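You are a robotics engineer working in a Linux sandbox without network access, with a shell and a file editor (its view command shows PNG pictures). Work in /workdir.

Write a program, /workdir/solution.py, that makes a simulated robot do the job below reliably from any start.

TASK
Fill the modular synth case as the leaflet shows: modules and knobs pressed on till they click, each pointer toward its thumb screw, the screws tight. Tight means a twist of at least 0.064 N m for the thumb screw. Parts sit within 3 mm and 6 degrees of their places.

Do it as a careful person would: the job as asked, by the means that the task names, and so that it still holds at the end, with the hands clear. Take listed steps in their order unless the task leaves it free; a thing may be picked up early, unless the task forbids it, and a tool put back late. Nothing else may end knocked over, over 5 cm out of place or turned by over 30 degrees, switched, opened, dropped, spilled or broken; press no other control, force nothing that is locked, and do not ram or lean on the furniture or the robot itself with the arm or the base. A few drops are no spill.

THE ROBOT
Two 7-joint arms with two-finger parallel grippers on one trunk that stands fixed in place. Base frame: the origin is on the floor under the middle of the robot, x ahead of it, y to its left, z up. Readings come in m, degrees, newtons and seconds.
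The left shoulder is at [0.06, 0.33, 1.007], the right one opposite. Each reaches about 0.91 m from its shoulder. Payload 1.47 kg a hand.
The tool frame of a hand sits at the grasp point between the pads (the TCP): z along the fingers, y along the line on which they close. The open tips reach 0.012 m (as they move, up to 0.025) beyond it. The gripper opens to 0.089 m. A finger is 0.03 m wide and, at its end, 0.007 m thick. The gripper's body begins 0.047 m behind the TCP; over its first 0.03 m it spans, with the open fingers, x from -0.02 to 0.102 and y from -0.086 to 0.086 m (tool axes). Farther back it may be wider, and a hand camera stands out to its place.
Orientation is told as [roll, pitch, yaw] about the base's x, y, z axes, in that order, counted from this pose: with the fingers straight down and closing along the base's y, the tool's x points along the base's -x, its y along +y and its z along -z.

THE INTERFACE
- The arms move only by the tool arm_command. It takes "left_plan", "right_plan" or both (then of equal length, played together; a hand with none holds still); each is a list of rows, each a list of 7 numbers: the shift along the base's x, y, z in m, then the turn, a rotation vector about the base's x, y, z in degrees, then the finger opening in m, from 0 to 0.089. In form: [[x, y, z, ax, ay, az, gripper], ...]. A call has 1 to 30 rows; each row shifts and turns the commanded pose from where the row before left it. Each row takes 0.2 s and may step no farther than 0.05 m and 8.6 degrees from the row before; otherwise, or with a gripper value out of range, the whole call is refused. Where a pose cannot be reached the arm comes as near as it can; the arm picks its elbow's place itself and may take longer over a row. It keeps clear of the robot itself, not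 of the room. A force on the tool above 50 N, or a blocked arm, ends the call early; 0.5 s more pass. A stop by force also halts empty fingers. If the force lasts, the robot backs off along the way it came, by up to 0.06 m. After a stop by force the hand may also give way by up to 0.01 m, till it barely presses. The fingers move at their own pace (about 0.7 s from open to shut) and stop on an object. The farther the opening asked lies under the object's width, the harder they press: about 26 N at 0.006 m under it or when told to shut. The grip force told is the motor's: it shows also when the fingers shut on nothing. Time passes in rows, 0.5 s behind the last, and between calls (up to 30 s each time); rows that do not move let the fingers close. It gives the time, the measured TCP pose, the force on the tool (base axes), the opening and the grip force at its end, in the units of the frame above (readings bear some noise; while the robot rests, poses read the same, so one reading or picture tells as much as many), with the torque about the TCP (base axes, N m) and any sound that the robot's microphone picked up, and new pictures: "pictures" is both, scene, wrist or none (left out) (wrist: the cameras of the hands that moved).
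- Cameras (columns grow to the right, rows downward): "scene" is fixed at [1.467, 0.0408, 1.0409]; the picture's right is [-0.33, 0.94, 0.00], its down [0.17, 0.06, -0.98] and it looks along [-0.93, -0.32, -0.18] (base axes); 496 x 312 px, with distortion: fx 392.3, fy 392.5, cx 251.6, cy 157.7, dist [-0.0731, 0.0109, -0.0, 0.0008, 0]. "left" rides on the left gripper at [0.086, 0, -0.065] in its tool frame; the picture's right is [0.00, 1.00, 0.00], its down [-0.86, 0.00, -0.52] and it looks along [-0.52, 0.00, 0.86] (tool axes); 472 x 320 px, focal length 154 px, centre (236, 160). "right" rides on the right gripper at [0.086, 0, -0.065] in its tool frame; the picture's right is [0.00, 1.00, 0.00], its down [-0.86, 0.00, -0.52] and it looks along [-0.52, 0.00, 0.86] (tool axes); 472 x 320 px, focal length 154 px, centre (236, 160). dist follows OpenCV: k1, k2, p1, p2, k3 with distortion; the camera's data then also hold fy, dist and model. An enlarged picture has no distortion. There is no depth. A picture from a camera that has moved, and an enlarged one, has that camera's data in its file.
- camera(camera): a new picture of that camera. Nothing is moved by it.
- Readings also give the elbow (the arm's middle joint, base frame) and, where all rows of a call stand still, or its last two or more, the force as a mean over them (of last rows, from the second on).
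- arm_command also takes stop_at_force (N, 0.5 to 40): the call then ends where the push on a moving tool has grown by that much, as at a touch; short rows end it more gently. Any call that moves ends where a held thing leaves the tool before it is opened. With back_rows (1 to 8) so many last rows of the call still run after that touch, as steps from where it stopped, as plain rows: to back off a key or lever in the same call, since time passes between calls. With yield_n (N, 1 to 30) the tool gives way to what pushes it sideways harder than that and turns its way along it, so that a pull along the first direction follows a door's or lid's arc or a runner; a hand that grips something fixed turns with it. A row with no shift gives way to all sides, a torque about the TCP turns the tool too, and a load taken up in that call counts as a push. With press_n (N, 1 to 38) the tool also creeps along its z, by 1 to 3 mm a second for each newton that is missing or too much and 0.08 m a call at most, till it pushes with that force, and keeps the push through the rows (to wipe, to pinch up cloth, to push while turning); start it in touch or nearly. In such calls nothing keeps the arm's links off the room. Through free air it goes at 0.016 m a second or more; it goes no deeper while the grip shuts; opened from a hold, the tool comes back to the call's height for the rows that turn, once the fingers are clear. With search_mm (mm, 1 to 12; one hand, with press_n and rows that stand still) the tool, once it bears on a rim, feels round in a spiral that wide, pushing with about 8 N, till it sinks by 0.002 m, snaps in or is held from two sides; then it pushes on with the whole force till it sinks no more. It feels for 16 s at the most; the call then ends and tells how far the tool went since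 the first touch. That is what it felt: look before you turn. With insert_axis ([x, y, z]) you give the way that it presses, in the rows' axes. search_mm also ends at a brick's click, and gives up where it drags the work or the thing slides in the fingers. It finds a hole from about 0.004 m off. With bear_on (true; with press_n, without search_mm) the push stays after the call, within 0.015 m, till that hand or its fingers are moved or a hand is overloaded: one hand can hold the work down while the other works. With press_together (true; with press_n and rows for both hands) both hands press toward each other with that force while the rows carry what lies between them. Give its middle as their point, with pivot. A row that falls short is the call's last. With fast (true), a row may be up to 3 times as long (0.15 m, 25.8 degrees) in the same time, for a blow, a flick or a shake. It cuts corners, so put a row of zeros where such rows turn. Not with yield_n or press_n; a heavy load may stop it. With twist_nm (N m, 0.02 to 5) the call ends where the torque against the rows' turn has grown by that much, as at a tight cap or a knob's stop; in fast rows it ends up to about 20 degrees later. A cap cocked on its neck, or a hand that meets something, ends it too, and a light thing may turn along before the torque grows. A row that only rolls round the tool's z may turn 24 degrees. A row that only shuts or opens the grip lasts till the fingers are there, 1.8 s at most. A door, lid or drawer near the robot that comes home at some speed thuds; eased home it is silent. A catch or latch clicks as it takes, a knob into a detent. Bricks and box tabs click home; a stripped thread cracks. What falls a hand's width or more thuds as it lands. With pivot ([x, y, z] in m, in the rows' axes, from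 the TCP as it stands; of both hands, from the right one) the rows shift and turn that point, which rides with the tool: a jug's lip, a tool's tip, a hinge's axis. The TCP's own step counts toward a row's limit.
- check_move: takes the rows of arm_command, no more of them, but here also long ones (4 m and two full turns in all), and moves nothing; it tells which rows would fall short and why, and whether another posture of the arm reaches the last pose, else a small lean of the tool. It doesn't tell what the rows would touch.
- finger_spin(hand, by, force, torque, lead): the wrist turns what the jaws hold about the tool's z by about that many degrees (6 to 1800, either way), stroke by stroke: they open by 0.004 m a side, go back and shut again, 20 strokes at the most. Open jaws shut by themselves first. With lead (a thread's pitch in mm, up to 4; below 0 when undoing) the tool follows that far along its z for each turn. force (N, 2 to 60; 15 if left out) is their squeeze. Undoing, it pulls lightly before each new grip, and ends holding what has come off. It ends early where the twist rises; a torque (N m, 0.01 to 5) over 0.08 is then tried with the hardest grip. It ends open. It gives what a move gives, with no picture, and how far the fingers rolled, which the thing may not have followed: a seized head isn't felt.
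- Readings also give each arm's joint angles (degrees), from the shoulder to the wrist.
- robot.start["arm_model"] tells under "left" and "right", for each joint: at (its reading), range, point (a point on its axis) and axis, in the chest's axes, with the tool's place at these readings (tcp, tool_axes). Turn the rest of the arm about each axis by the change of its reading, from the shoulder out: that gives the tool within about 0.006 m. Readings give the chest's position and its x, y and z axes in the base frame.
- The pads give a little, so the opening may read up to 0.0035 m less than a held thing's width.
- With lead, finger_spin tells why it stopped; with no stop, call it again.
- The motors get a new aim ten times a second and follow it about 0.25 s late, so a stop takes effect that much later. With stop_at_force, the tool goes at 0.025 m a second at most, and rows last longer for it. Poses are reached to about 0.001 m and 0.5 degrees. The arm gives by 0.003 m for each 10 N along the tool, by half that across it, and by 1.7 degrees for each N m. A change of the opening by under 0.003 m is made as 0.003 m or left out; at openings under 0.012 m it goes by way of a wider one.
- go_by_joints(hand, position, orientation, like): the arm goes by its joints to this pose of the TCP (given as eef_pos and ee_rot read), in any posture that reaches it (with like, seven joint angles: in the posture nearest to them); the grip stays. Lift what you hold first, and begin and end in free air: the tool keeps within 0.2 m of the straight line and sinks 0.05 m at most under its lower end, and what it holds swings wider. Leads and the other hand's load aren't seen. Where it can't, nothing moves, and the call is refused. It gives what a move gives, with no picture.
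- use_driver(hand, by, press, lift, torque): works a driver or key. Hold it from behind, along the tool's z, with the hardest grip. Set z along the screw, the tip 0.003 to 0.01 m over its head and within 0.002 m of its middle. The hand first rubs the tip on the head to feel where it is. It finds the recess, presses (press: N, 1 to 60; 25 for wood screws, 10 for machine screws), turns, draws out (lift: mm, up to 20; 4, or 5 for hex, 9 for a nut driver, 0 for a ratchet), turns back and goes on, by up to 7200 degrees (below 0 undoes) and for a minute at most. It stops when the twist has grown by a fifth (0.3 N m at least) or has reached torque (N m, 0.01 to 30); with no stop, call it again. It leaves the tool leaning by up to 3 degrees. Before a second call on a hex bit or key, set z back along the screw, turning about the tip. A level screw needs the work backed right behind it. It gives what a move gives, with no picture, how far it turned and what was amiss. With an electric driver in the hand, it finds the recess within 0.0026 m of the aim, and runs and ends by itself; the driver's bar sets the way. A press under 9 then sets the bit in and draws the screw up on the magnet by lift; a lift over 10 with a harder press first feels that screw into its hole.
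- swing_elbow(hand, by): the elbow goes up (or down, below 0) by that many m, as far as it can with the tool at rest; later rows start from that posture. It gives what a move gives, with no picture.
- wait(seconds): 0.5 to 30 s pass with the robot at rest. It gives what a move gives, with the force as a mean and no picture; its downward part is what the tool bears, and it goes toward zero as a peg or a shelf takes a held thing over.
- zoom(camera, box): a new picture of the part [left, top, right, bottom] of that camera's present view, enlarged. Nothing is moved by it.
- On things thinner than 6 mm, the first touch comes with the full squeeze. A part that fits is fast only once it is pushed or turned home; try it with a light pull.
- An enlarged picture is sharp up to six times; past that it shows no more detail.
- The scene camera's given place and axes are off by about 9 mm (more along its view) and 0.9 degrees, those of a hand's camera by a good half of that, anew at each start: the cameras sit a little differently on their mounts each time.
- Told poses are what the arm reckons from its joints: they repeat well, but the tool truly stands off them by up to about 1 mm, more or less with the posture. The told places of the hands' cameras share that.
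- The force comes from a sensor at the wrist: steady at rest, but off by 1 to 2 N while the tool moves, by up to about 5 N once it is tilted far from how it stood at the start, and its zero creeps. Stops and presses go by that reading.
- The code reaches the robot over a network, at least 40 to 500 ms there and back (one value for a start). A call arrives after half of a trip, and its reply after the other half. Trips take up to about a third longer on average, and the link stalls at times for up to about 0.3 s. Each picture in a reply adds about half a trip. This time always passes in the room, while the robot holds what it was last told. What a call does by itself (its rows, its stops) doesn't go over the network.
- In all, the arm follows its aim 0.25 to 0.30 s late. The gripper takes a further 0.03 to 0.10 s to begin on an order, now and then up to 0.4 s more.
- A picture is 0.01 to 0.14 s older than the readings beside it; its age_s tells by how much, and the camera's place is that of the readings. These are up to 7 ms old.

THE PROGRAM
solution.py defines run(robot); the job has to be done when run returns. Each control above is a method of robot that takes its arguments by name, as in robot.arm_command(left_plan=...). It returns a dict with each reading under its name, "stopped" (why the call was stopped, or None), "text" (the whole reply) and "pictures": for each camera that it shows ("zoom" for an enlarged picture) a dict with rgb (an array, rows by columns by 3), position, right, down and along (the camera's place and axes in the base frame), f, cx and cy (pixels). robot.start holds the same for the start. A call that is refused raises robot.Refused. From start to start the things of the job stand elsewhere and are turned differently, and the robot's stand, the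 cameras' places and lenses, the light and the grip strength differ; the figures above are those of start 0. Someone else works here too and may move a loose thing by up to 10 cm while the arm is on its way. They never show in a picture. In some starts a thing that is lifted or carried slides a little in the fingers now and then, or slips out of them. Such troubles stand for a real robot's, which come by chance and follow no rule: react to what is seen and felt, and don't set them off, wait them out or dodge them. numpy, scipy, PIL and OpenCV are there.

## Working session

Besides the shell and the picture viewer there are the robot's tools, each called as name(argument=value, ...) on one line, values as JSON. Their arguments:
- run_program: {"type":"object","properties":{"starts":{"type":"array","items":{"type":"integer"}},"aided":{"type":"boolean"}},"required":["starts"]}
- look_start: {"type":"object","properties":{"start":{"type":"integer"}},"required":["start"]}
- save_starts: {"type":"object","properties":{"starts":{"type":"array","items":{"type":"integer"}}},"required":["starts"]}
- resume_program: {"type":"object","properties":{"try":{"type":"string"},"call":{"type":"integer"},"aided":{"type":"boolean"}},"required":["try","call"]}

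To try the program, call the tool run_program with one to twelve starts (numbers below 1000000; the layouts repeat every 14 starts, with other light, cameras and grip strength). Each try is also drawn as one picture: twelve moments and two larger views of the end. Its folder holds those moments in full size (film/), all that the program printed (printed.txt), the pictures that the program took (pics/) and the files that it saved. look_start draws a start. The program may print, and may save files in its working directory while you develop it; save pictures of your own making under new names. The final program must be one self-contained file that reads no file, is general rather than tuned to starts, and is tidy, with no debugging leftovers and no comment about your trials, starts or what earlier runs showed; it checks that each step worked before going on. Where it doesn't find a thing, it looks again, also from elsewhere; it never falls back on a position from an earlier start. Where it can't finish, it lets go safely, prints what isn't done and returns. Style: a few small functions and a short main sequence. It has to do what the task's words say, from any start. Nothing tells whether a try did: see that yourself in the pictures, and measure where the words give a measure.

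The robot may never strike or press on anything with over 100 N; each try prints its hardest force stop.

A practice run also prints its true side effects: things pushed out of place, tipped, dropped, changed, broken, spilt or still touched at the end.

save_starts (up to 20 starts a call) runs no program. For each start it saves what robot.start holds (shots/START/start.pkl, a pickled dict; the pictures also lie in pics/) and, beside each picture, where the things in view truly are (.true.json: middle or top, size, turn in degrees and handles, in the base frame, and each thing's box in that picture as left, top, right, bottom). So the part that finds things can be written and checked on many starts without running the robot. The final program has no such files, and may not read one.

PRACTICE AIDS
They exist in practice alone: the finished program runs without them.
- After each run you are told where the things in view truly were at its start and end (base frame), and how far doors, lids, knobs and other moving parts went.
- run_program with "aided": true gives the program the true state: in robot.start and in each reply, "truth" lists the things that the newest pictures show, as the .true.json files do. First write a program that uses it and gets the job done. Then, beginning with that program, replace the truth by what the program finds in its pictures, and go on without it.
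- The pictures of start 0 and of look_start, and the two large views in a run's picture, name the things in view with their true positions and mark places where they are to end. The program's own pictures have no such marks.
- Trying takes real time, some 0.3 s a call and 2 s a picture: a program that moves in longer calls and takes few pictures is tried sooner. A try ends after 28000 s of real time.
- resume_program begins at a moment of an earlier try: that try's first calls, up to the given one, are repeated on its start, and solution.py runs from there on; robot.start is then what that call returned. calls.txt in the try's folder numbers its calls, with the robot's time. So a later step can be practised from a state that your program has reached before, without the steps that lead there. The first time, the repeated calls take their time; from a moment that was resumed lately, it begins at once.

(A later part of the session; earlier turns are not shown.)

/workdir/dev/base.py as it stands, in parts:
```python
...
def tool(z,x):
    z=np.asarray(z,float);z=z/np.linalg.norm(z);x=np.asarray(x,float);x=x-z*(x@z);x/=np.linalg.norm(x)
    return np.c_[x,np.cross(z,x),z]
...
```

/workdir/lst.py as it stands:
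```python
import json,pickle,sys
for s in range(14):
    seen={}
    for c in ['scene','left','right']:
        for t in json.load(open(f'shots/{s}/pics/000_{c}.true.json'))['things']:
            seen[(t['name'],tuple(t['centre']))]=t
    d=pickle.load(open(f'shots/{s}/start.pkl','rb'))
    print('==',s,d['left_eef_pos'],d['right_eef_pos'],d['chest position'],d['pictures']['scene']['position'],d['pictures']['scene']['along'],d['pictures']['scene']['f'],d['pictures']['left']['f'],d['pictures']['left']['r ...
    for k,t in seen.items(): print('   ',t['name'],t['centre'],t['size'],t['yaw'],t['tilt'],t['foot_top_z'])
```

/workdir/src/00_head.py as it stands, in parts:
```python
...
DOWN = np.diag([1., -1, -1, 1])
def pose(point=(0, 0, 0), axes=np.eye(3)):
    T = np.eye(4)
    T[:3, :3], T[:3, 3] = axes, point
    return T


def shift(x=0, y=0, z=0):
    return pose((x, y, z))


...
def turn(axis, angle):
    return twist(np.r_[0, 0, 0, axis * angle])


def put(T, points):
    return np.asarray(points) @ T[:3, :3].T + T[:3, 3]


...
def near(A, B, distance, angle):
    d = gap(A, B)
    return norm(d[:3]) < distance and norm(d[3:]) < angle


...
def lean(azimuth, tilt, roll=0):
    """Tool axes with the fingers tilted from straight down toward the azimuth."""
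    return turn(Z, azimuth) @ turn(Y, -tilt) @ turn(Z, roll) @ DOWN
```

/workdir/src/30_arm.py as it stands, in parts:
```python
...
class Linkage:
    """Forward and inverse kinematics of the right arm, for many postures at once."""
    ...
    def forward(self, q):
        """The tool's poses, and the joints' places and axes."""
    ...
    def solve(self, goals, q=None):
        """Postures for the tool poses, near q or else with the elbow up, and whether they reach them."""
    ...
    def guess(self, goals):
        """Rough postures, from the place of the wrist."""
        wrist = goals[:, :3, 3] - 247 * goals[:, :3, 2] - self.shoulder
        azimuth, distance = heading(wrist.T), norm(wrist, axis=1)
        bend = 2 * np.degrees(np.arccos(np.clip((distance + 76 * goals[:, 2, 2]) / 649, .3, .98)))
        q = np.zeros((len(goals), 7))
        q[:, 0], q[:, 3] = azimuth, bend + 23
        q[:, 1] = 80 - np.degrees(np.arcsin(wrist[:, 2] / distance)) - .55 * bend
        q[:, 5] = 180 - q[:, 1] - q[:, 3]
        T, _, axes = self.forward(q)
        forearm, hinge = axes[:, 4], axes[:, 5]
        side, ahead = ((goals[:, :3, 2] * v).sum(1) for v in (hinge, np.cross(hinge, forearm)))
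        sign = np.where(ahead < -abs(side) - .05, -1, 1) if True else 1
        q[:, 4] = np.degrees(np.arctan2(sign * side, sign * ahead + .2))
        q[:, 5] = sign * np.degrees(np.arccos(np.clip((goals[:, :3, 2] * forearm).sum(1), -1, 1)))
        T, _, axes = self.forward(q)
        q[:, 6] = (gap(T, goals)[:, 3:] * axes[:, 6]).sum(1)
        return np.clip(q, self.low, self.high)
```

```bash
cd /workdir; cat dev/fit.py dev/viz.py dev/e3.py dev/kin.py; python lst.py | head -150
```

```text
import numpy as np, cv2, pickle
from scipy.spatial.transform import Rotation as Rot
from scipy.ndimage import gaussian_filter1d
R0=np.diag([-1.,1,-1])
def pose(p=(0,0,0),R=np.eye(3)):
    T=np.eye(4);T[:3,:3]=R;T[:3,3]=p;return T
def twist(x): return pose(x[:3],Rot.from_rotvec(x[3:6]).as_matrix())
def tf(T,P): return np.asarray(P)@T[:3,:3].T+T[:3,3]
inv=np.linalg.inv
def campose(l): return pose(l['position'],Rot.from_matrix(np.c_[l['right'],l['down'],l['along']]).as_matrix())
def toolpose(l,h='right'):
    s=l['state'];return pose(s[h+'_eef_pos'],Rot.from_euler('xyz',s[h+'_ee_rot'],degrees=True).as_matrix()@R0)
MOUNT=pose([.086,0,-.065],Rot.from_matrix(np.c_[[0,1,0],[-.8556,0,-.5176],[-.5176,0,.8556]]).as_matrix())
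def pix(l,Pc): return Pc[...,:2]/Pc[...,2:]*l['f']+[l['cx']-.5,l['cy']-.5]
def seg(a,b,step=.002):
    a,b=np.array(a,float),np.array(b,float);L=np.linalg.norm(b-a);n=max(1,round(L/step))
    t=(np.arange(n)+.5)/n
    return np.c_[a+t[:,None]*(b-a),np.tile((b-a)/L,(n,1))]
def search(l,Pc,Tc,reach,polar=False):
    uv=pix(l,Pc);t=pix(l,Pc+1e-4*Tc)-uv;t/=np.linalg.norm(t,axis=1)[:,None]+1e-12
    n=np.c_[-t[:,1],t[:,0]]
    step=max(.5,reach/12);s=np.arange(-12-4,12+5)*step
    G=(uv[:,None,None]+s[None,:,None,None]*n[:,None,None]+np.arange(-2,3)[None,None,:,None]*max(1,step)*t[:,None,None]).astype(np.float32)
    if 'im' not in l: l['im']=l['rgb'].astype(np.float32)
    pr=cv2.remap(l['im'],G[...,0].reshape(len(uv),-1),G[...,1].reshape(len(uv),-1),cv2.INTER_LINEAR,borderMode=cv2.BORDER_REPLICATE).reshape(len(uv),len(s),5,3).mean(2)
    g=gaussian_filter1d(pr,max(1,.8/step),axis=1,order=1)
    m=np.maximum(g.mean(2),0)*1.7 if polar else np.linalg.norm(g,axis=2)
    peak=(m>=np.roll(m,1,1))&(m>=np.roll(m,-1,1))&(abs(s)<=reach)
    k=np.argmax(np.sqrt(m)*peak*np.exp(-.5*(s/reach*1.5)**2),1).clip(1,len(s)-2);i=np.arange(len(uv))
    a,b,c=m[i,k-1],m[i,k],m[i,k+1]
    d=s[k]+step*np.clip(.5*(a-c)/np.minimum(a-2*b+c,-1e-6),-.5,.5)
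    H,W=l['rgb'].shape[:2]
    ok=peak[i,k]&(uv[:,0]>3)&(uv[:,0]<W-4)&(uv[:,1]>3)&(uv[:,1]<H-4)&(Pc[:,2]>.01)
    return n,(uv*n).sum(1)+d,ok*np.clip(b/4,0,1)
def solve(L,model,x,sig,reaches,polar=False,quiet=False):
    """model(x,i)-> edges (N,6) in the frame of camera i, keep mask"""
    x=np.array(x,float);x0=x.copy();sig=np.array(sig,float)
    for reach in reaches:
        M=[]
        for i,l in enumerate(L):
            E,keep=model(x,i);sc=l['f']/np.median(E[:,2])
            n,d,w=search(l,E[:,:3],E[:,3:],max(2,reach*sc),polar);M.append((n,d,w*keep,max(2,reach*sc)))
        res=lambda x:np.concatenate([(pix(l,model(x,i)[0][:,:3])*M[i][0]).sum(1)-M[i][1] for i,l in enumerate(L)])
        w0=np.concatenate([m[2] for m in M]);c=np.concatenate([np.full(len(m[2]),m[3]) for m in M])
        r=res(x);J=np.stack([(res(x+1e-6*e)-r)/1e-6 for e in np.eye(len(x))],1)
        dx=0*x
        for it in range(6):
            rr=r+J@dx;w=w0/(1+(rr/(c*(.6 if it<2 else .25)))**2)**2/(c/2)**2
            dx=np.linalg.solve(J.T@(J*w[:,None])+np.diag(sig**-2),-J.T@(w*r)-(x-x0)/sig**2)
        x=x+dx
    rr=r+J@dx
    if not quiet: print('inl',((abs(rr)<1)*(w0>.3)).sum(),'of',(w0>0).sum(),'med',np.median(abs(rr[w0>.3])).round(3))
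    return x
def draw(l,E,keep=None,k=2):
    im=cv2.resize(l['rgb'],None,fx=k,fy=k,interpolation=cv2.INTER_CUBIC)
    uv=(pix(l,E[:,:3])+.5)*k-.5
    for j,(u,v) in enumerate(uv):
        if (keep is None or keep[j]) and abs(u)<5000 and abs(v)<5000: cv2.circle(im,(int(u*8),int(v*8)),6,(255,0,255),-1,cv2.LINE_AA,3)
    return im
def etf(T,E): return np.c_[tf(T,E[:,:3]),E[:,3:]@T[:3,:3].T]
def tip(w): return -.0297+np.sqrt(.055**2-(w/2-.009)**2)
def fingers(w,g):
    pw,pt,mw,mt,rw,rt,dw=g   # pad half width, pad end below tip, plate half width, plate outer, rib half width, rib outer
    y=w/2+dw;z=tip(w);out=[]
    for s in(1,-1):
        e=[((-pw,y,z-.03),(-pw,y,z-.005)),((-.012,y,z-pt),(.012,y,z-pt)),((mw,y+mt,z-.005),(mw,y+mt,z-.018))]
        for a,b in e:
            a=np.array(a)*[1,s,1];b=np.array(b)*[1,s,1]
            out.append(seg(a,b,.001) if s>0 else seg(b,a,.001))
    return np.vstack(out)
def calib(F,quiet=True):
    g0=[.0146,.001,.016,.0069,.0085,.012,0]
    def model(x,i):
        E=fingers(F[i]['state']['right_gripper_width'],g0)*[1,1,1,-1,-1,-1];return etf(inv(MOUNT@twist(x)),E),np.ones(len(E),bool)
    return solve(F,model,[0]*6,[.005]*3+[.01]*3,[.012,.008,.004,.002,.001,.0005,.0003,.0003],True,quiet)
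def fixed(l,x):
    C=campose(l)@twist(x)
    return dict(l,position=C[:3,3],right=C[:3,0],down=C[:3,1],along=C[:3,2])
def rz(d): return Rot.from_euler('z',d,degrees=True).as_matrix()
def circ(c,r,n=12,u=(1,0,0),v=(0,1,0)):
    a=np.arange(n)[:,None]*2*np.pi/n;u=np.array(u);v=np.array(v)
    return np.c_[c+r*(np.cos(a)*u+np.sin(a)*v),-np.sin(a)*u+np.cos(a)*v]
def segn(a,b,n):
    a,b=np.array(a,float),np.array(b,float);L=np.linalg.norm(b-a)
    t=(np.arange(n)+.5)/n
    return np.c_[a+t[:,None]*(b-a),np.tile((b-a)/L,(n,1))]
cnames='zr yi yo hy hr h0 h1 h2 zp xp yp jx jd jy jr'.split()
cg0=np.array([38,48.5,66.8,56,1.6,-45.72,5.08,50.8,40.6,75.8,64.25,91.6,6.6,-51.3,4.7])/1e3
def caseE(g=cg0):
    zr,yi,yo,hy,hr,h0,h1,h2,zp,xp,yp,jx,jd,jy,jr=g;E=[]
    for s in(1,-1):
        E+=[segn((-.07,s*yi,zr),(.07,s*yi,zr),30),segn((-.07,s*yo,zr),(.07,s*yo,zr),30)]
        for t in(1,-1):
            E+=[segn((s*xp,t*.050,zp),(s*xp,t*.062,zp),5),circ((s*jx+t*jd,jy,zp),jr)]
    E+=[circ((h,hy,zr),hr) for h in(h0,h1,h2)]
    return np.vstack(E)
def boxE(lo,hi,n=10):
    import itertools
    lo,hi=np.array(lo,float),np.array(hi,float);out=[]
    for ax in range(3):
        o=[a for a in range(3) if a!=ax]
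        for s,t in itertools.product((0,1),repeat=2):
            a=lo.copy();a[o[0]]=(lo,hi)[s][o[0]];a[o[1]]=(lo,hi)[t][o[1]];b=a.copy();b[ax]=hi[ax];out.append(segn(a+.1*(b-a),b-.1*(b-a),n))
    return np.vstack(out)
def hidden(P,eye,boxes,m=.0004):
    h=np.zeros(len(P),bool);d=eye-P
    for lo,hi in boxes:
        a=(np.array(lo)+m-P)/d;b=(np.array(hi)-m-P)/d
        h|=np.maximum(np.minimum(a,b).max(1),0)<np.minimum(np.maximum(a,b).min(1),1)
    return h
import numpy as np, cv2, pickle, sys
def proj(c,P):
    d=np.asarray(P)-c['position'];z=d@c['along']
    return np.stack([c['cx']+c['f']*(d@c['right'])/z,c['cy']+c['f']*(d@c['down'])/z],-1)
def rect(c,O,ex,ey,xr,yr,res,grid=.01,gain=1.0):
    xs=np.arange(xr[0],xr[1],res);ys=np.arange(yr[0],yr[1],res)
    X,Y=np.meshgrid(xs,ys)
    P=np.asarray(O)+X[...,None]*np.asarray(ex)+Y[...,None]*np.asarray(ey)
    uv=(proj(c,P)-.5).astype(np.float32)
    im=cv2.remap(c['rgb'],uv[...,0],uv[...,1],cv2.INTER_CUBIC)
    im=np.clip(255*(im/255.)**(1/gain),0,255).astype(np.uint8)
    if grid:
        ov=im.copy()
        for g in np.arange(np.ceil(xr[0]/grid),xr[1]/grid):
            u=int(round((g*grid-xr[0])/res));cv2.line(ov,(u,0),(u,len(ys)),(255,255,0),1)
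        for g in np.arange(np.ceil(yr[0]/grid),yr[1]/grid):
            v=int(round((g*grid-yr[0])/res));cv2.line(ov,(0,v),(len(xs),v),(255,255,0),1)
        im=cv2.addWeighted(im,.75,ov,.25,0)
        for g in np.arange(np.ceil(xr[0]/grid),xr[1]/grid):
            u=int(round((g*grid-xr[0])/res));cv2.putText(im,'%d'%round(g*grid*1000),(u-8,10),0,.33,(255,0,255),1)
        for g in np.arange(np.ceil(yr[0]/grid),yr[1]/grid):
            v=int(round((g*grid-yr[0])/res));cv2.putText(im,'%d'%round(g*grid*1000),(0,v+3),0,.33,(255,0,255),1)
    return im
def tile(ims,cols):
    h=max(i.shape[0] for i in ims);w=max(i.shape[1] for i in ims)
    rows=-(-len(ims)//cols);W=np.zeros((rows*h,cols*w,3),np.uint8)
    for k,i in enumerate(ims): W[k//cols*h:k//cols*h+i.shape[0],k%cols*w:k%cols*w+i.shape[1]]=i
    return W
def save(name,im): cv2.imwrite(name,im[...,::-1])
def view(b,K,P,R,dist,k,off=(.05,0),tag=''):
    p=np.array(P)-R@np.array([off[0],off[1],dist])
    if not goto(b,K,p,R): return
    b.call('wait',seconds=.5)
    b.zoom_at(P,k,tag=tag)
def run(robot):
    b=Bot(robot);K=Kin(robot.start)
    T={t['name']:np.array(t['centre']) for t in things(b)}
    b.move([.35,.4,1.1],None,h='left')
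    b.move(b.pose()[0]*[1,1,0]+[0,0,1.05])
    goto(b,K,[.55,-.1,.95],lean(20,20))
    for g in (.089,.02):
        b.grip(g);b.call('wait',seconds=.5);b.show('g')
        p,R=b.pose()
        if g<.03: b.zoom_at(p+R@[0,0,.012],5,tag=f'fing {g}')
        else:
            for sg in (1,-1): b.zoom_at(p+R@[0,sg*g/2,.003],5,tag=f'fing {g}')
    b.grip(.089)
    c=T['modular synth case']+[0,0,.02]
    for az,tilt,roll in((10,31,0),(10,20,60),(10,20,-60),(10,30,140),(10,50,0)):
        view(b,K,c,lean(az,tilt,roll),.16,2,tag='case')
    for az,tilt,roll in((0,31,0),(0,10,-60),(0,20,160)):
        view(b,K,T['noise module'],lean(az,tilt,roll),.12,2.8,tag='noise')
    for az,tilt,roll in((30,31,0),(30,0,90),(30,0,160),(30,0,-90)):
        view(b,K,T['filter module']+[0,0,.01],lean(az,tilt,roll),.09,2.2,off=(.03,0),tag='filter')
        b.zoom_at(T['filter module']+rot('z',-146)@[0,.018,.012],6,tag='shaft')
    for az,tilt,roll in((0,0,0),(0,0,90),(0,0,-90)):
        view(b,K,[.606,-.133,.738],lean(az,tilt,roll),.075,6,off=(.06,0),tag='screw')
        b.zoom_at(T['red knob'],6,tag='knob')
        b.zoom_at(T['screw block'],3,tag='block')
    for d in ([.0002,0,0],[.0002,0,0],[.0005,0,0],[0,.0003,0],[0,0,.0003],[-.001,0,0],[0,0,0],[0,-.001,0],[.01,0,0],[-.01,0,0],[0,0,-.01],[0,0,.01]):
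        p0=b.pose()[0]
        b.call('arm_command',right_plan=[[*d,0,0,0,.089]]);p1=b.pose()[0];b.call('wait',seconds=.5)
        print(d,((p1-p0)*1e3).round(1),((b.pose()[0]-p0)*1e3).round(1),b.last['right_ee_rot'])
    b.save()
def rodr(w):
    return Rot.from_rotvec(w).as_matrix()
class Kin:
    def __init__(s,start,h='right'):
        m=start['arm_model'][h];C=np.array(start['chest axes']).T;c=np.array(start['chest position'])
        s.at=np.radians(m['at']);s.lim=np.radians(m['range'])
        s.pt=np.array(m['point'])@C.T+c;s.ax=np.array(m['axis'])@C.T;s.ax/=np.linalg.norm(s.ax,axis=1)[:,None]
        s.p=C@m['tcp']+c;s.R=Rot.from_matrix(C@np.array(m['tool_axes']).T).as_matrix()
    def fk(s,q):
        n=len(q);R=np.tile(np.eye(3),(n,1,1));t=np.zeros((n,3));pts=[];axs=[]
        for i in range(7):
            pts.append(R@s.pt[i]+t);axs.append(R@s.ax[i])
            R=R@rodr((q[:,i]-s.at[i])[:,None]*s.ax[i]);t=pts[-1]-R@s.pt[i]
        return R@s.p+t,R@s.R,np.stack(pts,1),np.stack(axs,1)
    def ik(s,p,R,q=None,iters=40):
        p=np.atleast_2d(p);R=R.reshape(-1,3,3)
        lo,hi=s.lim[:,0]+.1,s.lim[:,1]-.1;lo[3]=np.radians(36)
        d=p-s.pt[0];az=np.arctan2(d[:,1],d[:,0])*s.ax[0,2]
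        home=np.tile(np.radians([0,20,0,90,0,70,0]),(len(p),1));home[:,0]=az
        if q is None:
            q=home.copy();_,Rh,_,a=s.fk(q)
            Q=Rot.from_matrix(R@Rh.transpose(0,2,1)).as_quat(canonical=True)
            q[:,6]=np.clip(2*np.arctan2((Q[:,:3]*a[:,6]).sum(1),Q[:,3]),lo[6],hi[6])
        for it in range(iters):
            pp,RR,pts,axs=s.fk(q)
            e=np.c_[p-pp,.25*Rot.from_matrix(R@RR.transpose(0,2,1)).as_rotvec()]
            J=np.concatenate([np.cross(axs,pp[:,None]-pts),.25*axs],2)
            pull=(home-q)*[.1,0,.1,0,.03,0,0]*(it<iters-12)
            g=np.einsum('nji,ni->nj',J,e)
            free=~(((q<=lo)&(g<0))|((q>=hi)&(g>0)));J=J*free[...,None]
            A=J.transpose(0,2,1)@J+1e-4*np.eye(6)
            dq=pull+(J@np.linalg.solve(A,(e-np.einsum('nji,nj->ni',J,pull))[...,None]))[...,0]
            q=np.clip(q+dq/np.maximum(1,np.abs(dq).max(1,keepdims=True)/.3),lo,hi)
        return q,np.linalg.norm(e,axis=1)
def goto(b,K,p,R,g=None):
    if g is not None: b.open['right']=g
    q0=np.radians(b.last['right_joint angles'])
    q1,e=K.ik(np.array(p,float),R)
    if e[0]>1e-3: print('unreachable',p,e);return False
    n=int(np.ceil(np.abs(q1[0]-q0).max()/np.radians(6)))+1
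    P,RR,_,_=K.fk(q0+np.linspace(0,1,n+1)[:,None]*(q1[0]-q0))
    P[:,2]=np.maximum(P[:,2],min(P[0,2],P[-1,2]))
    rows=np.c_[np.diff(P,axis=0),np.degrees(Rot.from_matrix(RR[1:]@RR[:-1].transpose(0,2,1)).as_rotvec())]
    out=[]
    for r in rows:
        k=int(np.ceil(max(np.linalg.norm(r[:3])/.049,np.linalg.norm(r[3:])/8.5,1e-6)))
        out+=[[*map(float,r/k),b.open['right']]]*k
    for i in range(0,len(out),30): b.call('arm_command',right_plan=out[i:i+30])
    b.show('goto');print('   want',np.round(p,4),ypr(R).round(1),np.degrees(q1[0]).round(0))
    return True
def lean(az,tilt,roll=0):
    return rot('z',az)@rot('y',-tilt)@rot('z',180+roll)@R0
def things(b):
    return b.r.start['truth']
== 0 [0.4628, -0.01, 1.0738] [0.3702, -0.4667, 1.0914] [-0.0003, 0.0001, 1.007] [1.467  0.0408 1.0409] [-0.9288 -0.3236 -0.1804] 392.3 153.7 (320, 472, 3)
    modular synth case [0.758, -0.198, 0.752] [0.238, 0.138, 0.044] -63.0 0 [0.73, 0.774]
    oscillator module [0.587, -0.245, 0.756] [0.06, 0.128, 0.052] -178.0 0 [0.73, 0.782]
    noise module [0.921, -0.282, 0.756] [0.04, 0.128, 0.052] 174.0 0 [0.73, 0.782]
    filter module [0.479, -0.23, 0.756] [0.05, 0.128, 0.052] -155.0 0 [0.73, 0.782]
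    thumb screw [0.628, -0.421, 0.738] [0.016, 0.016, 0.021] -29.0 90 [0.73, 0.746]
    thumb screw [0.679, -0.392, 0.738] [0.016, 0.016, 0.021] 66.0 90 [0.73, 0.746]
    thumb screw [0.578, -0.42, 0.738] [0.016, 0.016, 0.021] 106.0 90 [0.73, 0.746]
    blue knob [0.499, -0.454, 0.738] [0.02, 0.02, 0.017] 6.0 0 [0.73, 0.747]
    red knob [0.422, -0.411, 0.738] [0.02, 0.02, 0.017] -91.0 0 [0.73, 0.747]
    screw block [0.525, -0.372, 0.738] [0.108, 0.036, 0.016] 180.0 0 [0.73, 0.746]
    modular synth leaflet [0.693, -0.582, 0.863] [0.42, 0.193, 0.265] -180.0 0 [0.73, 0.995]
== 1 [0.4619, 0.0212, 1.0759] [0.4623, -0.461, 0.9904] [0.0, -0.0, 1.0071] [0.8236 0.0823 1.7528] [-0.2314 -0.2872 -0.9295] 341.5 153.7 (320, 472, 3)
    modular synth case [0.744, -0.173, 0.752] [0.238, 0.138, 0.044] -169.0 0 [0.73, 0.774]
    oscillator module [0.559, -0.117, 0.756] [0.06, 0.128, 0.052] -179.0 0 [0.73, 0.782]
    noise module [0.93, -0.301, 0.756] [0.04, 0.128, 0.052] -180.0 0 [0.73, 0.782]
    filter module [0.486, -0.121, 0.756] [0.05, 0.128, 0.052] -180.0 0 [0.73, 0.782]
    thumb screw [0.475, -0.331, 0.738] [0.016, 0.016, 0.021] 64.0 90 [0.73, 0.746]
    thumb screw [0.589, -0.328, 0.738] [0.016, 0.016, 0.021] -140.0 90 [0.73, 0.746]
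    thumb screw [0.528, -0.02, 0.738] [0.016, 0.016, 0.021] -18.0 90 [0.73, 0.746]
    blue knob [0.772, -0.345, 0.738] [0.02, 0.02, 0.017] -62.0 0 [0.73, 0.747]
    red knob [0.708, -0.346, 0.738] [0.02, 0.02, 0.017] 49.0 0 [0.73, 0.747]
    modular synth leaflet [0.69, -0.484, 0.863] [0.42, 0.193, 0.265] 180.0 0 [0.73, 0.995]
    screw block [0.525, -0.272, 0.738] [0.108, 0.036, 0.016] 180.0 0 [0.73, 0.746]
== 2 [0.4605, 0.0436, 0.9852] [0.4515, -0.3035, 1.0264] [-0.0, 0.0, 1.007] [0.4907 0.1259 1.6629] [ 0.1853 -0.2492 -0.9505] 301.1 153.7 (320, 472, 3)
    modular synth case [0.776, -0.121, 0.752] [0.238, 0.138, 0.044] -180.0 0 [0.73, 0.774]
    oscillator module [0.617, 0.033, 0.756] [0.06, 0.128, 0.052] -167.0 0 [0.73, 0.782]
    noise module [0.74, -0.263, 0.75] [0.04, 0.128, 0.052] 90.0 85 [0.728, 0.771]
    filter module [0.502, 0.093, 0.756] [0.05, 0.128, 0.052] -146.0 0 [0.73, 0.782]
    thumb screw [0.502, -0.28, 0.738] [0.016, 0.016, 0.021] 21.0 90 [0.73, 0.746]
    thumb screw [0.606, -0.133, 0.738] [0.016, 0.016, 0.021] -29.0 90 [0.73, 0.746]
    thumb screw [0.44, -0.231, 0.738] [0.016, 0.016, 0.021] 97.0 90 [0.73, 0.746]
    blue knob [0.608, -0.268, 0.738] [0.02, 0.02, 0.017] 128.0 0 [0.73, 0.747]
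    red knob [0.57, -0.082, 0.738] [0.02, 0.02, 0.017] 95.0 0 [0.73, 0.747]
    screw block [0.525, -0.222, 0.738] [0.108, 0.036, 0.016] 180.0 0 [0.73, 0.746]
    modular synth leaflet [0.708, -0.43, 0.863] [0.42, 0.193, 0.265] 179.0 0 [0.73, 0.995]
== 3 [0.3904, 0.0322, 1.091] [0.4528, -0.4529, 0.9869] [0.0002, -0.0001, 1.0069] [0.415  0.0794 1.6419] [ 0.3234 -0.2692 -0.9072] 356.6 153.7 (320, 472, 3)
    modular synth case [0.741, -0.107, 0.752] [0.238, 0.138, 0.044] 2.0 0 [0.73, 0.774]
    oscillator module [0.569, -0.068, 0.756] [0.06, 0.128, 0.052] -177.0 0 [0.73, 0.782]
    noise module [0.71, -0.235, 0.75] [0.04, 0.128, 0.052] 87.0 85 [0.728, 0.771]
    filter module [0.489, -0.065, 0.756] [0.05, 0.128, 0.052] -176.0 0 [0.73, 0.782]
    thumb screw [0.832, -0.312, 0.738] [0.016, 0.016, 0.021] -153.0 90 [0.73, 0.746]
    thumb screw [0.56, -0.341, 0.738] [0.016, 0.016, 0.021] -165.0 90 [0.73, 0.746]
    thumb screw [0.471, -0.328, 0.738] [0.016, 0.016, 0.021] -176.0 90 [0.73, 0.746]
    blue knob [0.441, -0.37, 0.738] [0.02, 0.02, 0.017] 97.0 0 [0.73, 0.747]
    red knob [0.722, -0.298, 0.738] [0.02, 0.02, 0.017] 63.0 0 [0.73, 0.747]
    modular synth leaflet [0.69, -0.484, 0.863] [0.42, 0.193, 0.265] 180.0 0 [0.73, 0.995]
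    screw block [0.525, -0.272, 0.738] [0.108, 0.036, 0.016] 180.0 0 [0.73, 0.746]
== 4 [0.3902, 0.0326, 1.0508] [0.3783, -0.2666, 1.0829] [0.0001, -0.0001, 1.0071] [0.5219 0.1077 1.6914] [ 0.1581 -0.2754 -0.9482] 392.3 153.7 (320, 472, 3)
    modular synth case [0.701, -0.111, 0.752] [0.238, 0.138, 0.044] -88.0 0 [0.73, 0.774]
    oscillator module [0.571, -0.017, 0.756] [0.06, 0.128, 0.052] -7.0 0 [0.73, 0.782]
    noise module [0.87, -0.128, 0.75] [0.04, 0.128, 0.052] -143.0 85 [0.728, 0.771]
    filter module [0.455, -0.067, 0.756] [0.05, 0.128, 0.052] -179.0 0 [0.73, 0.782]
    thumb screw [0.416, -0.309, 0.738] [0.016, 0.016, 0.021] 3.0 90 [0.73, 0.746]
    thumb screw [0.444, -0.227, 0.738] [0.016, 0.016, 0.021] 63.0 90 [0.73, 0.746]
    thumb screw [0.594, -0.159, 0.738] [0.016, 0.016, 0.021] -13.0 90 [0.73, 0.746]
    blue knob [0.555, -0.234, 0.738] [0.02, 0.02, 0.017] -62.0 0 [0.73, 0.747]
    red knob [0.601, -0.246, 0.738] [0.02, 0.02, 0.017] -94.0 0 [0.73, 0.747]
    screw block [0.525, -0.172, 0.738] [0.108, 0.036, 0.016] 180.0 0 [0.73, 0.746]
    modular synth leaflet [0.69, -0.384, 0.863] [0.42, 0.193, 0.265] 180.0 0 [0.73, 0.995]
== 5 [0.4622, 0.0252, 1.0692] [0.4618, -0.4572, 0.9993] [0.0001, 0.0, 1.0071] [ 0.4701 -0.0155  1.6765] [ 0.2695 -0.2156 -0.9385] 347.5 153.7 (320, 472, 3)
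    modular synth case [0.702, -0.209, 0.752] [0.238, 0.138, 0.044] -97.0 0 [0.73, 0.774]
    oscillator module [0.558, -0.258, 0.756] [0.06, 0.128, 0.052] 178.0 0 [0.73, 0.782]
    noise module [0.906, -0.16, 0.75] [0.04, 0.128, 0.052] 165.0 85 [0.728, 0.771]
    filter module [0.457, -0.199, 0.756] [0.05, 0.128, 0.052] -157.0 0 [0.73, 0.782]
    thumb screw [0.438, -0.4, 0.738] [0.016, 0.016, 0.021] 27.0 90 [0.73, 0.746]
    thumb screw [0.47, -0.304, 0.738] [0.016, 0.016, 0.021] -146.0 90 [0.73, 0.746]
    thumb screw [0.729, -0.389, 0.738] [0.016, 0.016, 0.021] 85.0 90 [0.73, 0.746]
    blue knob [0.49, -0.42, 0.738] [0.02, 0.02, 0.017] 94.0 0 [0.73, 0.747]
    red knob [0.573, -0.455, 0.738] [0.02, 0.02, 0.017] 151.0 0 [0.73, 0.747]
    screw block [0.525, -0.372, 0.738] [0.108, 0.036, 0.016] 180.0 0 [0.73, 0.746]
    modular synth leaflet [0.69, -0.584, 0.863] [0.42, 0.193, 0.265] 180.0 0 [0.73, 0.995]
== 6 [0.3854, 0.0712, 1.082] [0.4521, -0.4048, 1.0436] [0.0, -0.0001, 1.007] [0.7042 0.0935 1.7096] [ 0.0036 -0.2315 -0.9728] 336.6 153.7 (320, 472, 3)
    modular synth case [0.748, -0.199, 0.752] [0.238, 0.138, 0.044] -168.0 0 [0.73, 0.774]
    oscillator module [0.553, -0.169, 0.756] [0.06, 0.128, 0.052] 177.0 0 [0.73, 0.782]
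    noise module [0.929, -0.27, 0.756] [0.04, 0.128, 0.052] 180.0 0 [0.73, 0.782]
    filter module [0.491, 0.006, 0.756] [0.05, 0.128, 0.052] 157.0 0 [0.73, 0.782]
    thumb screw [0.532, -0.348, 0.738] [0.016, 0.016, 0.021] -129.0 90 [0.73, 0.746]
    thumb screw [0.578, -0.328, 0.738] [0.016, 0.016, 0.021] 161.0 90 [0.73, 0.746]
    thumb screw [0.718, -0.077, 0.738] [0.016, 0.016, 0.021] -29.0 90 [0.73, 0.746]
    blue knob [0.703, -0.348, 0.738] [0.02, 0.02, 0.017] -123.0 0 [0.73, 0.747]
    red knob [0.419, -0.259, 0.738] [0.02, 0.02, 0.017] 69.0 0 [0.73, 0.747]
    modular synth leaflet [0.69, -0.484, 0.863] [0.42, 0.193, 0.265] 180.0 0 [0.73, 0.995]
    screw block [0.525, -0.272, 0.738] [0.108, 0.036, 0.016] 180.0 0 [0.73, 0.746]
== 7 [0.4555, 0.0842, 1.0457] [0.406, -0.3054, 1.0588] [-0.0001, -0.0, 1.0071] [0.5559 0.1307 1.6774] [ 0.1573 -0.3075 -0.9384] 342.6 153.7 (320, 472, 3)
    modular synth case [0.77, -0.239, 0.752] [0.238, 0.138, 0.044] -92.0 0 [0.73, 0.774]
    oscillator module [0.568, -0.139, 0.756] [0.06, 0.128, 0.052] 3.0 0 [0.73, 0.782]
    noise module [0.906, -0.2, 0.75] [0.04, 0.128, 0.052] -7.0 85 [0.728, 0.771]
    filter module [0.471, -0.165, 0.756] [0.05, 0.128, 0.052] 165.0 0 [0.73, 0.782]
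    thumb screw [0.478, -0.323, 0.738] [0.016, 0.016, 0.021] 15.0 90 [0.73, 0.746]
    thumb screw [0.631, -0.186, 0.738] [0.016, 0.016, 0.021] 101.0 90 [0.73, 0.746]
    thumb screw [0.69, -0.072, 0.738] [0.016, 0.016, 0.021] 136.0 90 [0.73, 0.746]
    blue knob [0.521, -0.347, 0.738] [0.02, 0.02, 0.017] 7.0 0 [0.73, 0.747]
    red knob [0.665, -0.142, 0.738] [0.02, 0.02, 0.017] -16.0 0 [0.73, 0.747]
    screw block [0.525, -0.272, 0.738] [0.108, 0.036, 0.016] 180.0 0 [0.73, 0.746]
    modular synth leaflet [0.69, -0.484, 0.863] [0.42, 0.193, 0.265] 180.0 0 [0.73, 0.995]
== 8 [0.4501, 0.1104, 1.0069] [0.3889, -0.3351, 1.0913] [0.0, -0.0, 1.007] [0.3929 0.0356 1.7418] [ 0.3388 -0.1284 -0.9321] 379.0 153.7 (320, 472, 3)
    modular synth case [0.726, -0.079, 0.752] [0.238, 0.138, 0.044] 77.0 0 [0.73, 0.774]
    oscillator module [0.583, -0.073, 0.756] [0.06, 0.128, 0.052] 176.0 0 [0.73, 0.782]
    noise module [0.87, -0.296, 0.75] [0.04, 0.128, 0.052] 112.0 85 [0.728, 0.771]
    filter module [0.458, -0.156, 0.756] [0.05, 0.128, 0.052] 170.0 0 [0.73, 0.782]
    thumb screw [0.556, 0.036, 0.738] [0.016, 0.016, 0.021] 178.0 90 [0.73, 0.746]
    thumb screw [0.632, -0.282, 0.738] [0.016, 0.016, 0.021] -8.0 90 [0.73, 0.746]
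    thumb screw [0.761, -0.349, 0.738] [0.016, 0.016, 0.021] -48.0 90 [0.73, 0.746]
    blue knob [0.726, -0.268, 0.738] [0.02, 0.02, 0.017] 171.0 0 [0.73, 0.747]
    red knob [0.626, -0.339, 0.738] [0.02, 0.02, 0.017] 124.0 0 [0.73, 0.747]
    screw block [0.525, -0.272, 0.738] [0.108, 0.036, 0.016] 180.0 0 [0.73, 0.746]
    modular synth leaflet [0.7, -0.484, 0.863] [0.42, 0.193, 0.265] 180.0 0 [0.73, 0.995]
== 9 [0.4622, -0.0201, 1.0652] [0.4279, -0.4195, 0.9987] [-0.0, -0.0, 1.007] [ 0.6869 -0.0652  1.686 ] [ 0.0826 -0.2458 -0.9658] 392.3 153.7 (320, 472, 3)
    modular synth case [0.738, -0.287, 0.752] [0.238, 0.138, 0.044] 180.0 0 [0.73, 0.774]
    oscillator module [0.566, -0.255, 0.756] [0.06, 0.128, 0.052] -180.0 0 [0.73, 0.782]
    noise module [0.919, -0.25, 0.75] [0.04, 0.128, 0.052] 6.0 85 [0.728, 0.771]
    filter module [0.493, -0.234, 0.756] [0.05, 0.128, 0.052] -179.0 0 [0.73, 0.782]
    thumb screw [0.731, -0.411, 0.738] [0.016, 0.016, 0.021] 6.0 90 [0.73, 0.746]
    thumb screw [0.664, -0.411, 0.738] [0.016, 0.016, 0.021] -109.0 90 [0.73, 0.746]
    thumb screw [0.536, -0.44, 0.738] [0.016, 0.016, 0.021] -113.0 90 [0.73, 0.746]
    blue knob [0.614, -0.442, 0.738] [0.02, 0.02, 0.017] 61.0 0 [0.73, 0.747]
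    red knob [0.698, -0.061, 0.738] [0.02, 0.02, 0.017] -40.0 0 [0.73, 0.747]
    screw block [0.525, -0.372, 0.738] [0.108, 0.036, 0.016] 180.0 0 [0.73, 0.746]
    modular synth leaflet [0.688, -0.578, 0.863] [0.42, 0.193, 0.265] 178.0 0 [0.73, 0.995]
== 10 [0.4614, 0.0406, 1.0142] [0.389, -0.4643, 1.0076] [0.0, -0.0001, 1.007] [0.7027 0.0669 1.6953] [-0.0308 -0.3327 -0.9425] 329.4 153.7 (320, 472, 3)
    modular synth case [0.748, -0.183, 0.752] [0.238, 0.138, 0.044] -74.0 0 [0.73, 0.774]
    oscillator module [0.575, -0.165, 0.756] [0.06, 0.128, 0.052] -164.0 0 [0.73, 0.782]
    noise module [0.911, -0.333, 0.756] [0.04, 0.128, 0.052] -170.0 0 [0.73, 0.782]
    filter module [0.48, -0.261, 0.756] [0.05, 0.128, 0.052] 175.0 0 [0.73, 0.782]
    thumb screw [0.784, -0.342, 0.738] [0.016, 0.016, 0.021] -92.0 90 [0.73, 0.746]
    thumb screw [0.486, -0.443, 0.738] [0.016, 0.016, 0.021] 58.0 90 [0.73, 0.746]
    thumb screw [0.416, -0.295, 0.738] [0.016, 0.016, 0.021] 70.0 90 [0.73, 0.746]
    blue knob [0.436, -0.161, 0.738] [0.02, 0.02, 0.017] -79.0 0 [0.73, 0.747]
    red knob [0.682, -0.382, 0.738] [0.02, 0.02, 0.017] 86.0 0 [0.73, 0.747]
    screw block [0.525, -0.372, 0.738] [0.108, 0.036, 0.016] 180.0 0 [0.73, 0.746]
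    modular synth leaflet [0.69, -0.584, 0.863] [0.42, 0.193, 0.265] 180.0 0 [0.73, 0.995]
== 11 [0.4627, 0.0037, 1.0879] [0.436, -0.4862, 1.0088] [0.0001, 0.0001, 1.0068] [1.1686 0.0034 1.524 ] [-0.5959 -0.2787 -0.7532] 351.4 153.7 (320, 472, 3)
    modular synth case [0.687, -0.316, 0.752] [0.238, 0.138, 0.044] 88.0 0 [0.73, 0.774]
    oscillator module [0.671, -0.089, 0.756] [0.06, 0.128, 0.052] -177.0 0 [0.73, 0.782]
    noise module [0.882, -0.22, 0.75] [0.04, 0.128, 0.052] 51.0 85 [0.728, 0.771]
    filter module [0.545, -0.163, 0.756] [0.05, 0.128, 0.052] -179.0 0 [0.73, 0.782]
    thumb screw [0.432, -0.412, 0.738] [0.016, 0.016, 0.021] 162.0 90 [0.73, 0.746]
    thumb screw [0.498, -0.425, 0.738] [0.016, 0.016, 0.021] 116.0 90 [0.73, 0.746]
    thumb screw [0.552, -0.31, 0.738] [0.016, 0.016, 0.021] -13.0 90 [0.73, 0.746]
    blue knob [0.545, -0.431, 0.738] [0.02, 0.02, 0.017] -17.0 0 [0.73, 0.747]
    red knob [0.545, -0.272, 0.738] [0.02, 0.02, 0.017] 171.0 0 [0.73, 0.747]
    screw block [0.525, -0.372, 0.738] [0.108, 0.036, 0.016] 180.0 0 [0.73, 0.746]
    modular synth leaflet [0.704, -0.57, 0.863] [0.42, 0.193, 0.265] 178.0 0 [0.73, 0.995]
== 12 [0.4394, 0.1453, 1.0291] [0.3905, -0.2485, 1.0605] [0.0001, -0.0001, 1.0069] [0.7901 0.2912 2.044 ] [-0.1063 -0.2826 -0.9533] 392.3 153.7 (320, 472, 3)
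    modular synth case [0.806, -0.001, 0.752] [0.238, 0.138, 0.044] -16.0 0 [0.73, 0.774]
    oscillator module [0.61, 0.059, 0.756] [0.06, 0.128, 0.052] -5.0 0 [0.73, 0.782]
    noise module [0.758, -0.179, 0.75] [0.04, 0.128, 0.052] -84.0 85 [0.728, 0.771]
    filter module [0.492, 0.068, 0.756] [0.05, 0.128, 0.052] -27.0 0 [0.73, 0.782]
    thumb screw [0.619, -0.159, 0.738] [0.016, 0.016, 0.021] -10.0 90 [0.73, 0.746]
```

View /workdir/start0/pics/000_scene.png

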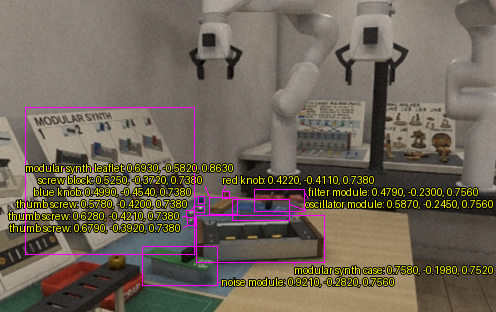

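```bash
cd /workdir; sed -i 's/ if True else 1//' src/30_arm.py
cat > dev/x_arm.py <<'EOF'


import pickle, time
MOUNT = pose((86, 0, -65), Rotation.from_matrix(np.transpose([Y, (-.8556, 0, -.5176), (-.5176, 0, .8556)])).as_matrix())
np.set_printoptions(precision=2, suppress=True, linewidth=200)


class XArm:
    def __init__(self, robot):
        self.robot = robot
        self.linkage = Linkage(robot.start if 'arm_model' in robot.start else pickle.load(open('/workdir/shots/4/start.pkl', 'rb')))
        self.read(robot.start)
        self.asked = self.opening if self.opening > 80 else 0
        self.log = []
        self.truth = robot.start.get('truth')

    def read(self, reply):
        self.reply = reply
        axes = Rotation.from_euler('xyz', reply['right_ee_rot'], degrees=True).as_matrix() * (-1, 1, -1)
        self.tool = pose(np.multiply(reply['right_eef_pos'], 1000), axes)
        self.opening = reply['right_gripper_width'] * 1000
        self.force = np.array(reply['right_contact_force'])
        self.joints = np.array(reply['right_joint angles'])

    def do(self, control, **arguments):
        reply = getattr(self.robot, control)(**arguments)
        if 'right_eef_pos' in reply:
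            self.read(reply)
        if reply.get('truth'):
            self.truth = reply['truth']
        return reply

    def show(self, tag, full=False):
        r = self.reply
        extra = {k: v for k, v in r.items() if not k.startswith(('right', 'left', 'chest')) and k not in ('text', 'pictures', 'truth', 'clock') and v}
        print(tag, 't', r['clock'], self.tool[:3, 3].round(1), r['right_ee_rot'], 'F', self.force, 'T', r['right_torque'], 'w', round(self.opening, 1), r['right_grip_force'], 'q', self.joints.round(0), extra)
        if full:
            print('   |', ' / '.join(l for l in r['text'].split('\n') if not l.startswith(('left', 'right_', 'chest', 'truth', 'right j', 'clock')))[:900])

    def follow(self, path, pace=45, rest=0, **options):
        rows = []
        for A, B in zip([self.tool, *path], path):
            d = gap(A, B)
            n = int(max(norm(d[:3]) / pace, norm(d[3:]) / 8)) + 1
            rows += [[*(d / n / (1000, 1000, 1000, 1, 1, 1)).tolist(), self.asked / 1000]] * n
        rows += [[0] * 6 + [self.asked / 1000]] * rest
        for i in range(0, len(rows), 30):
            reply = self.do('arm_command', right_plan=rows[i:i + 30], **options)
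            if reply['stopped']:
                break
        return reply

    def go(self, T, **k):
        return self.follow([T], **k)

    def by(self, x=0, y=0, z=0, **k):
        return self.go(shift(x, y, z) @ self.tool, **k)

    def settle(self, T):
        self.go(T, rest=2)
        if not near(self.tool, T, .4, .3):
            self.go(T, rest=2)

    def travel(self, T):
        q, ok = self.linkage.solve(T[None])
        if not ok[0]:
            print('UNREACHABLE', T[:3, 3])
            raise Trouble
        n = int(abs(q[0] - self.joints).max() / 6) + 2
        P = self.linkage.forward(self.joints + np.linspace(0, 1, n + 1)[1:, None] * (q[0] - self.joints))[0]
        P[:, 2, 3] = np.maximum(P[:, 2, 3], min(T[2, 3], self.tool[2, 3]))
        self.follow([*P[:-1], T])

    def grip(self, opening):
        self.asked = opening
        return self.do('arm_command', right_plan=[[0] * 6 + [opening / 1000]])

    def park_left(self):
        d = (np.array([.35, .4, 1.1]) - self.robot.start['left_eef_pos']) / 12
        self.do('arm_command', left_plan=[[*d.tolist(), 0, 0, 0, .089]] * 12)

    def pic(self, tag, P=None, k=1, cam='right'):
        if P is None:
            r = self.do('camera', camera=cam)
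            p = r['pictures'][cam]
        else:
            if cam == 'scene':
                c = self.robot.start['pictures']['scene']
                d = np.array(P) / 1000 - c['position']
                u = np.array([d @ c['right'], d @ c['down']]) / (d @ c['along']) * c['f'] + (c['cx'], c['cy'])
                size = np.array([496, 312])
            else:
                d = put(inv(self.tool @ MOUNT), P)
                u = d[:2] / d[2] * 153.7 + (236, 160)
                size = np.array([472, 320])
            u = np.clip(u, size / k / 2, size - size / k / 2)
            r = self.do('zoom', camera=cam, box=[*(u - size / k / 2).tolist(), *(u + size / k / 2).tolist()])
            p = r['pictures']['zoom']
        self.log.append(dict(p, tag=tag, cam=cam, tool=self.tool, opening=self.opening, truth=r.get('truth')))
        pickle.dump(self.log, open('log.pkl', 'wb'))

    def calib_pics(self):
        self.travel(shift(550, -50, 950) @ lean(20, 20))
        for g in (89, 20):
            self.grip(g)
            self.do('wait', seconds=.5)
            for y in ((0,) if g < 30 else (44, -44)):
                self.pic('fing', put(self.tool, (0, y, 12 if g < 30 else 3)), 5)

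    def true(self, name):
        return [t for t in self.truth if name in t['name']]


def true_pose(t):
    c = np.array(t['centre']) * 1000
    h = {'case': 22, 'module': 26, 'knob': 8.5, 'block': 8}[t['name'].split()[-1]]
    return shift(*c) @ turn(Z, t['yaw']) @ shift(z=-h)
EOF
python - <<'EOF'
import json
d=json.load(open('/workdir/shots/4/pics/000_scene.true.json')) if False else None
import glob
f=sorted(glob.glob('/workdir/shots/4/**/*.true.json',recursive=True));print(f)
print(open(f[-1]).read()[:1500])
EOF
cat lst.py; cat runs/006_start2/calls.txt | head; tail -20 runs/006_start2/printed.txt
```

```text
['/workdir/shots/4/pics/000_left.true.json', '/workdir/shots/4/pics/000_right.true.json', '/workdir/shots/4/pics/000_scene.true.json']
{"time_s": 0.0, "things": [{"name": "modular synth case", "centre": [0.701, -0.111, 0.752], "size": [0.238, 0.138, 0.044], "yaw": -88.0, "tilt": 0, "foot_top_z": [0.73, 0.774], "box": [183, 120, 279, 230]}, {"name": "oscillator module", "centre": [0.571, -0.017, 0.756], "size": [0.06, 0.128, 0.052], "yaw": -7.0, "tilt": 0, "foot_top_z": [0.73, 0.782], "box": [233, 204, 286, 264]}, {"name": "noise module", "centre": [0.87, -0.128, 0.75], "size": [0.04, 0.128, 0.052], "yaw": -143.0, "tilt": 85, "foot_top_z": [0.728, 0.771], "box": [169, 110, 191, 163]}, {"name": "filter module", "centre": [0.455, -0.067, 0.756], "size": [0.05, 0.128, 0.052], "yaw": -179.0, "tilt": 0, "foot_top_z": [0.73, 0.782], "box": [292, 211, 336, 269]}, {"name": "thumb screw", "centre": [0.416, -0.309, 0.738], "size": [0.016, 0.016, 0.021], "yaw": 3.0, "tilt": 90, "foot_top_z": [0.73, 0.746], "box": [366, 161, 375, 169]}, {"name": "thumb screw", "centre": [0.444, -0.227, 0.738], "size": [0.016, 0.016, 0.021], "yaw": 63.0, "tilt": 90, "foot_top_z": [0.73, 0.746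], "box": [341, 183, 349, 191]}, {"name": "thumb screw", "centre": [0.594, -0.159, 0.738], "size": [0.016, 0.016, 0.021], "yaw": -13.0, "tilt": 90, "foot_top_z": [0.73, 0.746], "box": [275, 175, 284, 183]}, {"name": "blue knob", "centre": [0.555, -0.234, 0.738], "size": [0.02, 0.02, 0.017], "yaw": -62.0, "tilt": 0, "foot_top_z": [0.73, 0.747], "box": [303, 158, 312, 167]}, {"name": "red knob", "centre": [0.601, -0.246, 0.738], "size": [0.02, 0.02, 0.0
import json,pickle,sys
for s in range(14):
    seen={}
    for c in ['scene','left','right']:
        for t in json.load(open(f'shots/{s}/pics/000_{c}.true.json'))['things']:
            seen[(t['name'],tuple(t['centre']))]=t
    d=pickle.load(open(f'shots/{s}/start.pkl','rb'))
    print('==',s,d['left_eef_pos'],d['right_eef_pos'],d['chest position'],d['pictures']['scene']['position'],d['pictures']['scene']['along'],d['pictures']['scene']['f'],d['pictures']['left']['f'],d['pictures']['left']['rgb'].shape)
    for k,t in seen.items(): print('   ',t['name'],t['centre'],t['size'],t['yaw'],t['tilt'],t['foot_top_z'])
1 2.7 s arm_command
2 3.7 s arm_command
3 10.7 s arm_command
4 11.7 s arm_command
5 12.7 s arm_command
6 14.0 s wait
7 14.3 s zoom
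8 14.8 s zoom
9 16.6 s arm_command
10 17.9 s wait
goto t 109.7 p [0.4865, 0.1192, 0.8547] [0.0, -0.3, 120.2] F [0.0, 0.0, 0.1] T [-0.02, 0.01, 0.01] w 0.0888 0.0 q [74.1, 41.1, -37.3, 85.8, 27.1, 62.1, 90.6] stop None dt 1.0 
   want [0.487 0.119 0.856] [  0.   0. 120.] [ 46.  35.  -0.  87.   0.  58. 106.]
goto t 115.3 p [0.5455, -0.1334, 0.8125] [0.0, 0.2, 179.8] F [-0.2, 0.2, -0.3] T [-0.02, -0.02, 0.01] w 0.0888 0.1 q [51.8, 25.6, -31.6, 114.9, 18.8, 44.3, 9.2] stop None dt 0.9 
   want [ 0.546 -0.133  0.813] [  0.   0. 180.] [ 22.  22.  -0. 115.   0.  43.  22.]
goto t 122.1 p [0.6068, -0.1922, 0.8128] [-0.1, -0.1, -89.5] F [-0.1, 0.2, 0.0] T [-0.04, -0.01, 0.0] w 0.0888 0.1 q [29.3, 29.8, -17.1, 104.6, 11.3, 47.4, -83.8] stop None dt 1.0 
   want [ 0.606 -0.193  0.813] [  0.   0. -90.] [ 14.  28.   0. 105.  -0.  46. -76.]
goto t 133.4 p [0.6055, -0.0723, 0.813] [0.1, 0.1, 89.7] F [-0.1, 0.0, 0.0] T [0.0, 0.01, -0.01] w 0.0888 0.0 q [60.4, 45.7, -45.5, 91.6, 36.6, 58.7, 94.0] stop None dt 0.6 
   want [ 0.606 -0.073  0.813] [ 0.  0. 90.] [ 25.  35.  -0.  94.   0.  51. 115.]
[0.0002, 0, 0] [ 0.   0.  -0.1] [ 0.   0.  -0.1] [0.1, 0.0, 89.8]
[0.0002, 0, 0] [0. 0. 0.] [0. 0. 0.] [0.1, 0.0, 89.8]
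[0.0005, 0, 0] [1.4 0.1 0.1] [1.4 0.  0.2] [0.1, 0.0, 89.8]
[0, 0.0003, 0] [0. 0. 0.] [0. 0. 0.] [0.1, 0.0, 89.8]
[0, 0, 0.0003] [0. 0. 0.] [0. 0. 0.] [0.1, 0.0, 89.8]
[-0.001, 0, 0] [-1.2  0.1  0.1] [-1.2  0.1  0. ] [0.1, 0.0, 89.8]
[0, 0, 0] [0. 0. 0.] [0. 0. 0.] [0.1, 0.0, 89.8]
[0, -0.001, 0] [ 0.4 -0.7 -0.2] [ 0.4 -0.7 -0.2] [0.1, 0.0, 89.8]
[0.01, 0, 0] [ 9.7 -0.1  0.2] [ 9.7 -0.6  0. ] [0.1, 0.0, 89.8]
[-0.01, 0, 0] [-9.9  0.2 -0.2] [-9.9  0.5 -0.1] [0.1, 0.1, 89.8]
[0, 0, -0.01] [-0.6 -0.8 -9.2] [-0.7 -0.7 -9.2] [0.1, 0.0, 89.8]
[0, 0, 0.01] [0.3 0.5 9.3] [0.3 0.3 9.1] [0.1, 0.1, 89.8]
```

```bash
cd /workdir; cat > build.sh <<'EOF'
#!/bin/bash
# usage: build.sh extra files...
cat src/00_head.py src/10_shapes.py src/20_vision.py src/30_arm.py "$@" > solution.py
EOF
chmod +x build.sh
cat > dev/e4.py <<'EOF'


def run(robot):
    a = XArm(robot)
    a.park_left()
    C = true_pose(a.true('case')[0])
    M = true_pose(a.true('osc')[0])
    a.by(z=-20)
    a.calib_pics()
    a.grip(30)
    # weigh and move the case by a divider
    G = C @ shift(-15.24, 0, 45) @ turn(Z, 90) @ DOWN
    a.travel(shift(z=80) @ G)
    a.settle(shift(z=20) @ G)
    a.show('over divider')
    a.pic('case', put(C, (0, 0, 30)), 1.5)
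    a.grip(0)
    a.go(shift(z=-20) @ G, pace=3, stop_at_force=4)
    a.show('touch divider', True)
    a.go(shift(z=20) @ G)
    a.grip(25)
    a.go(shift(z=-8) @ G, pace=5, stop_at_force=8)
    a.show('down', True)
    a.grip(0)
    a.show('gripped', True)
    a.by(z=15, rest=4)
    a.show('lifted', True)
    a.pic('scene', put(C, (0, 0, 30)), 3, 'scene')
    a.by(y=70, rest=4)
    a.show('moved')
    a.by(z=-14, rest=4)
    a.show('down')
    a.by(y=-10, pace=2)
    a.show('dragged')
    a.grip(25)
    a.by(z=80, rest=2)
    a.pic('case', put(C, (0, 60, 30)), 1.5)
    print(a.truth)
EOF
./build.sh dev/x_arm.py dev/e4.py
```

```text
(no output)
```

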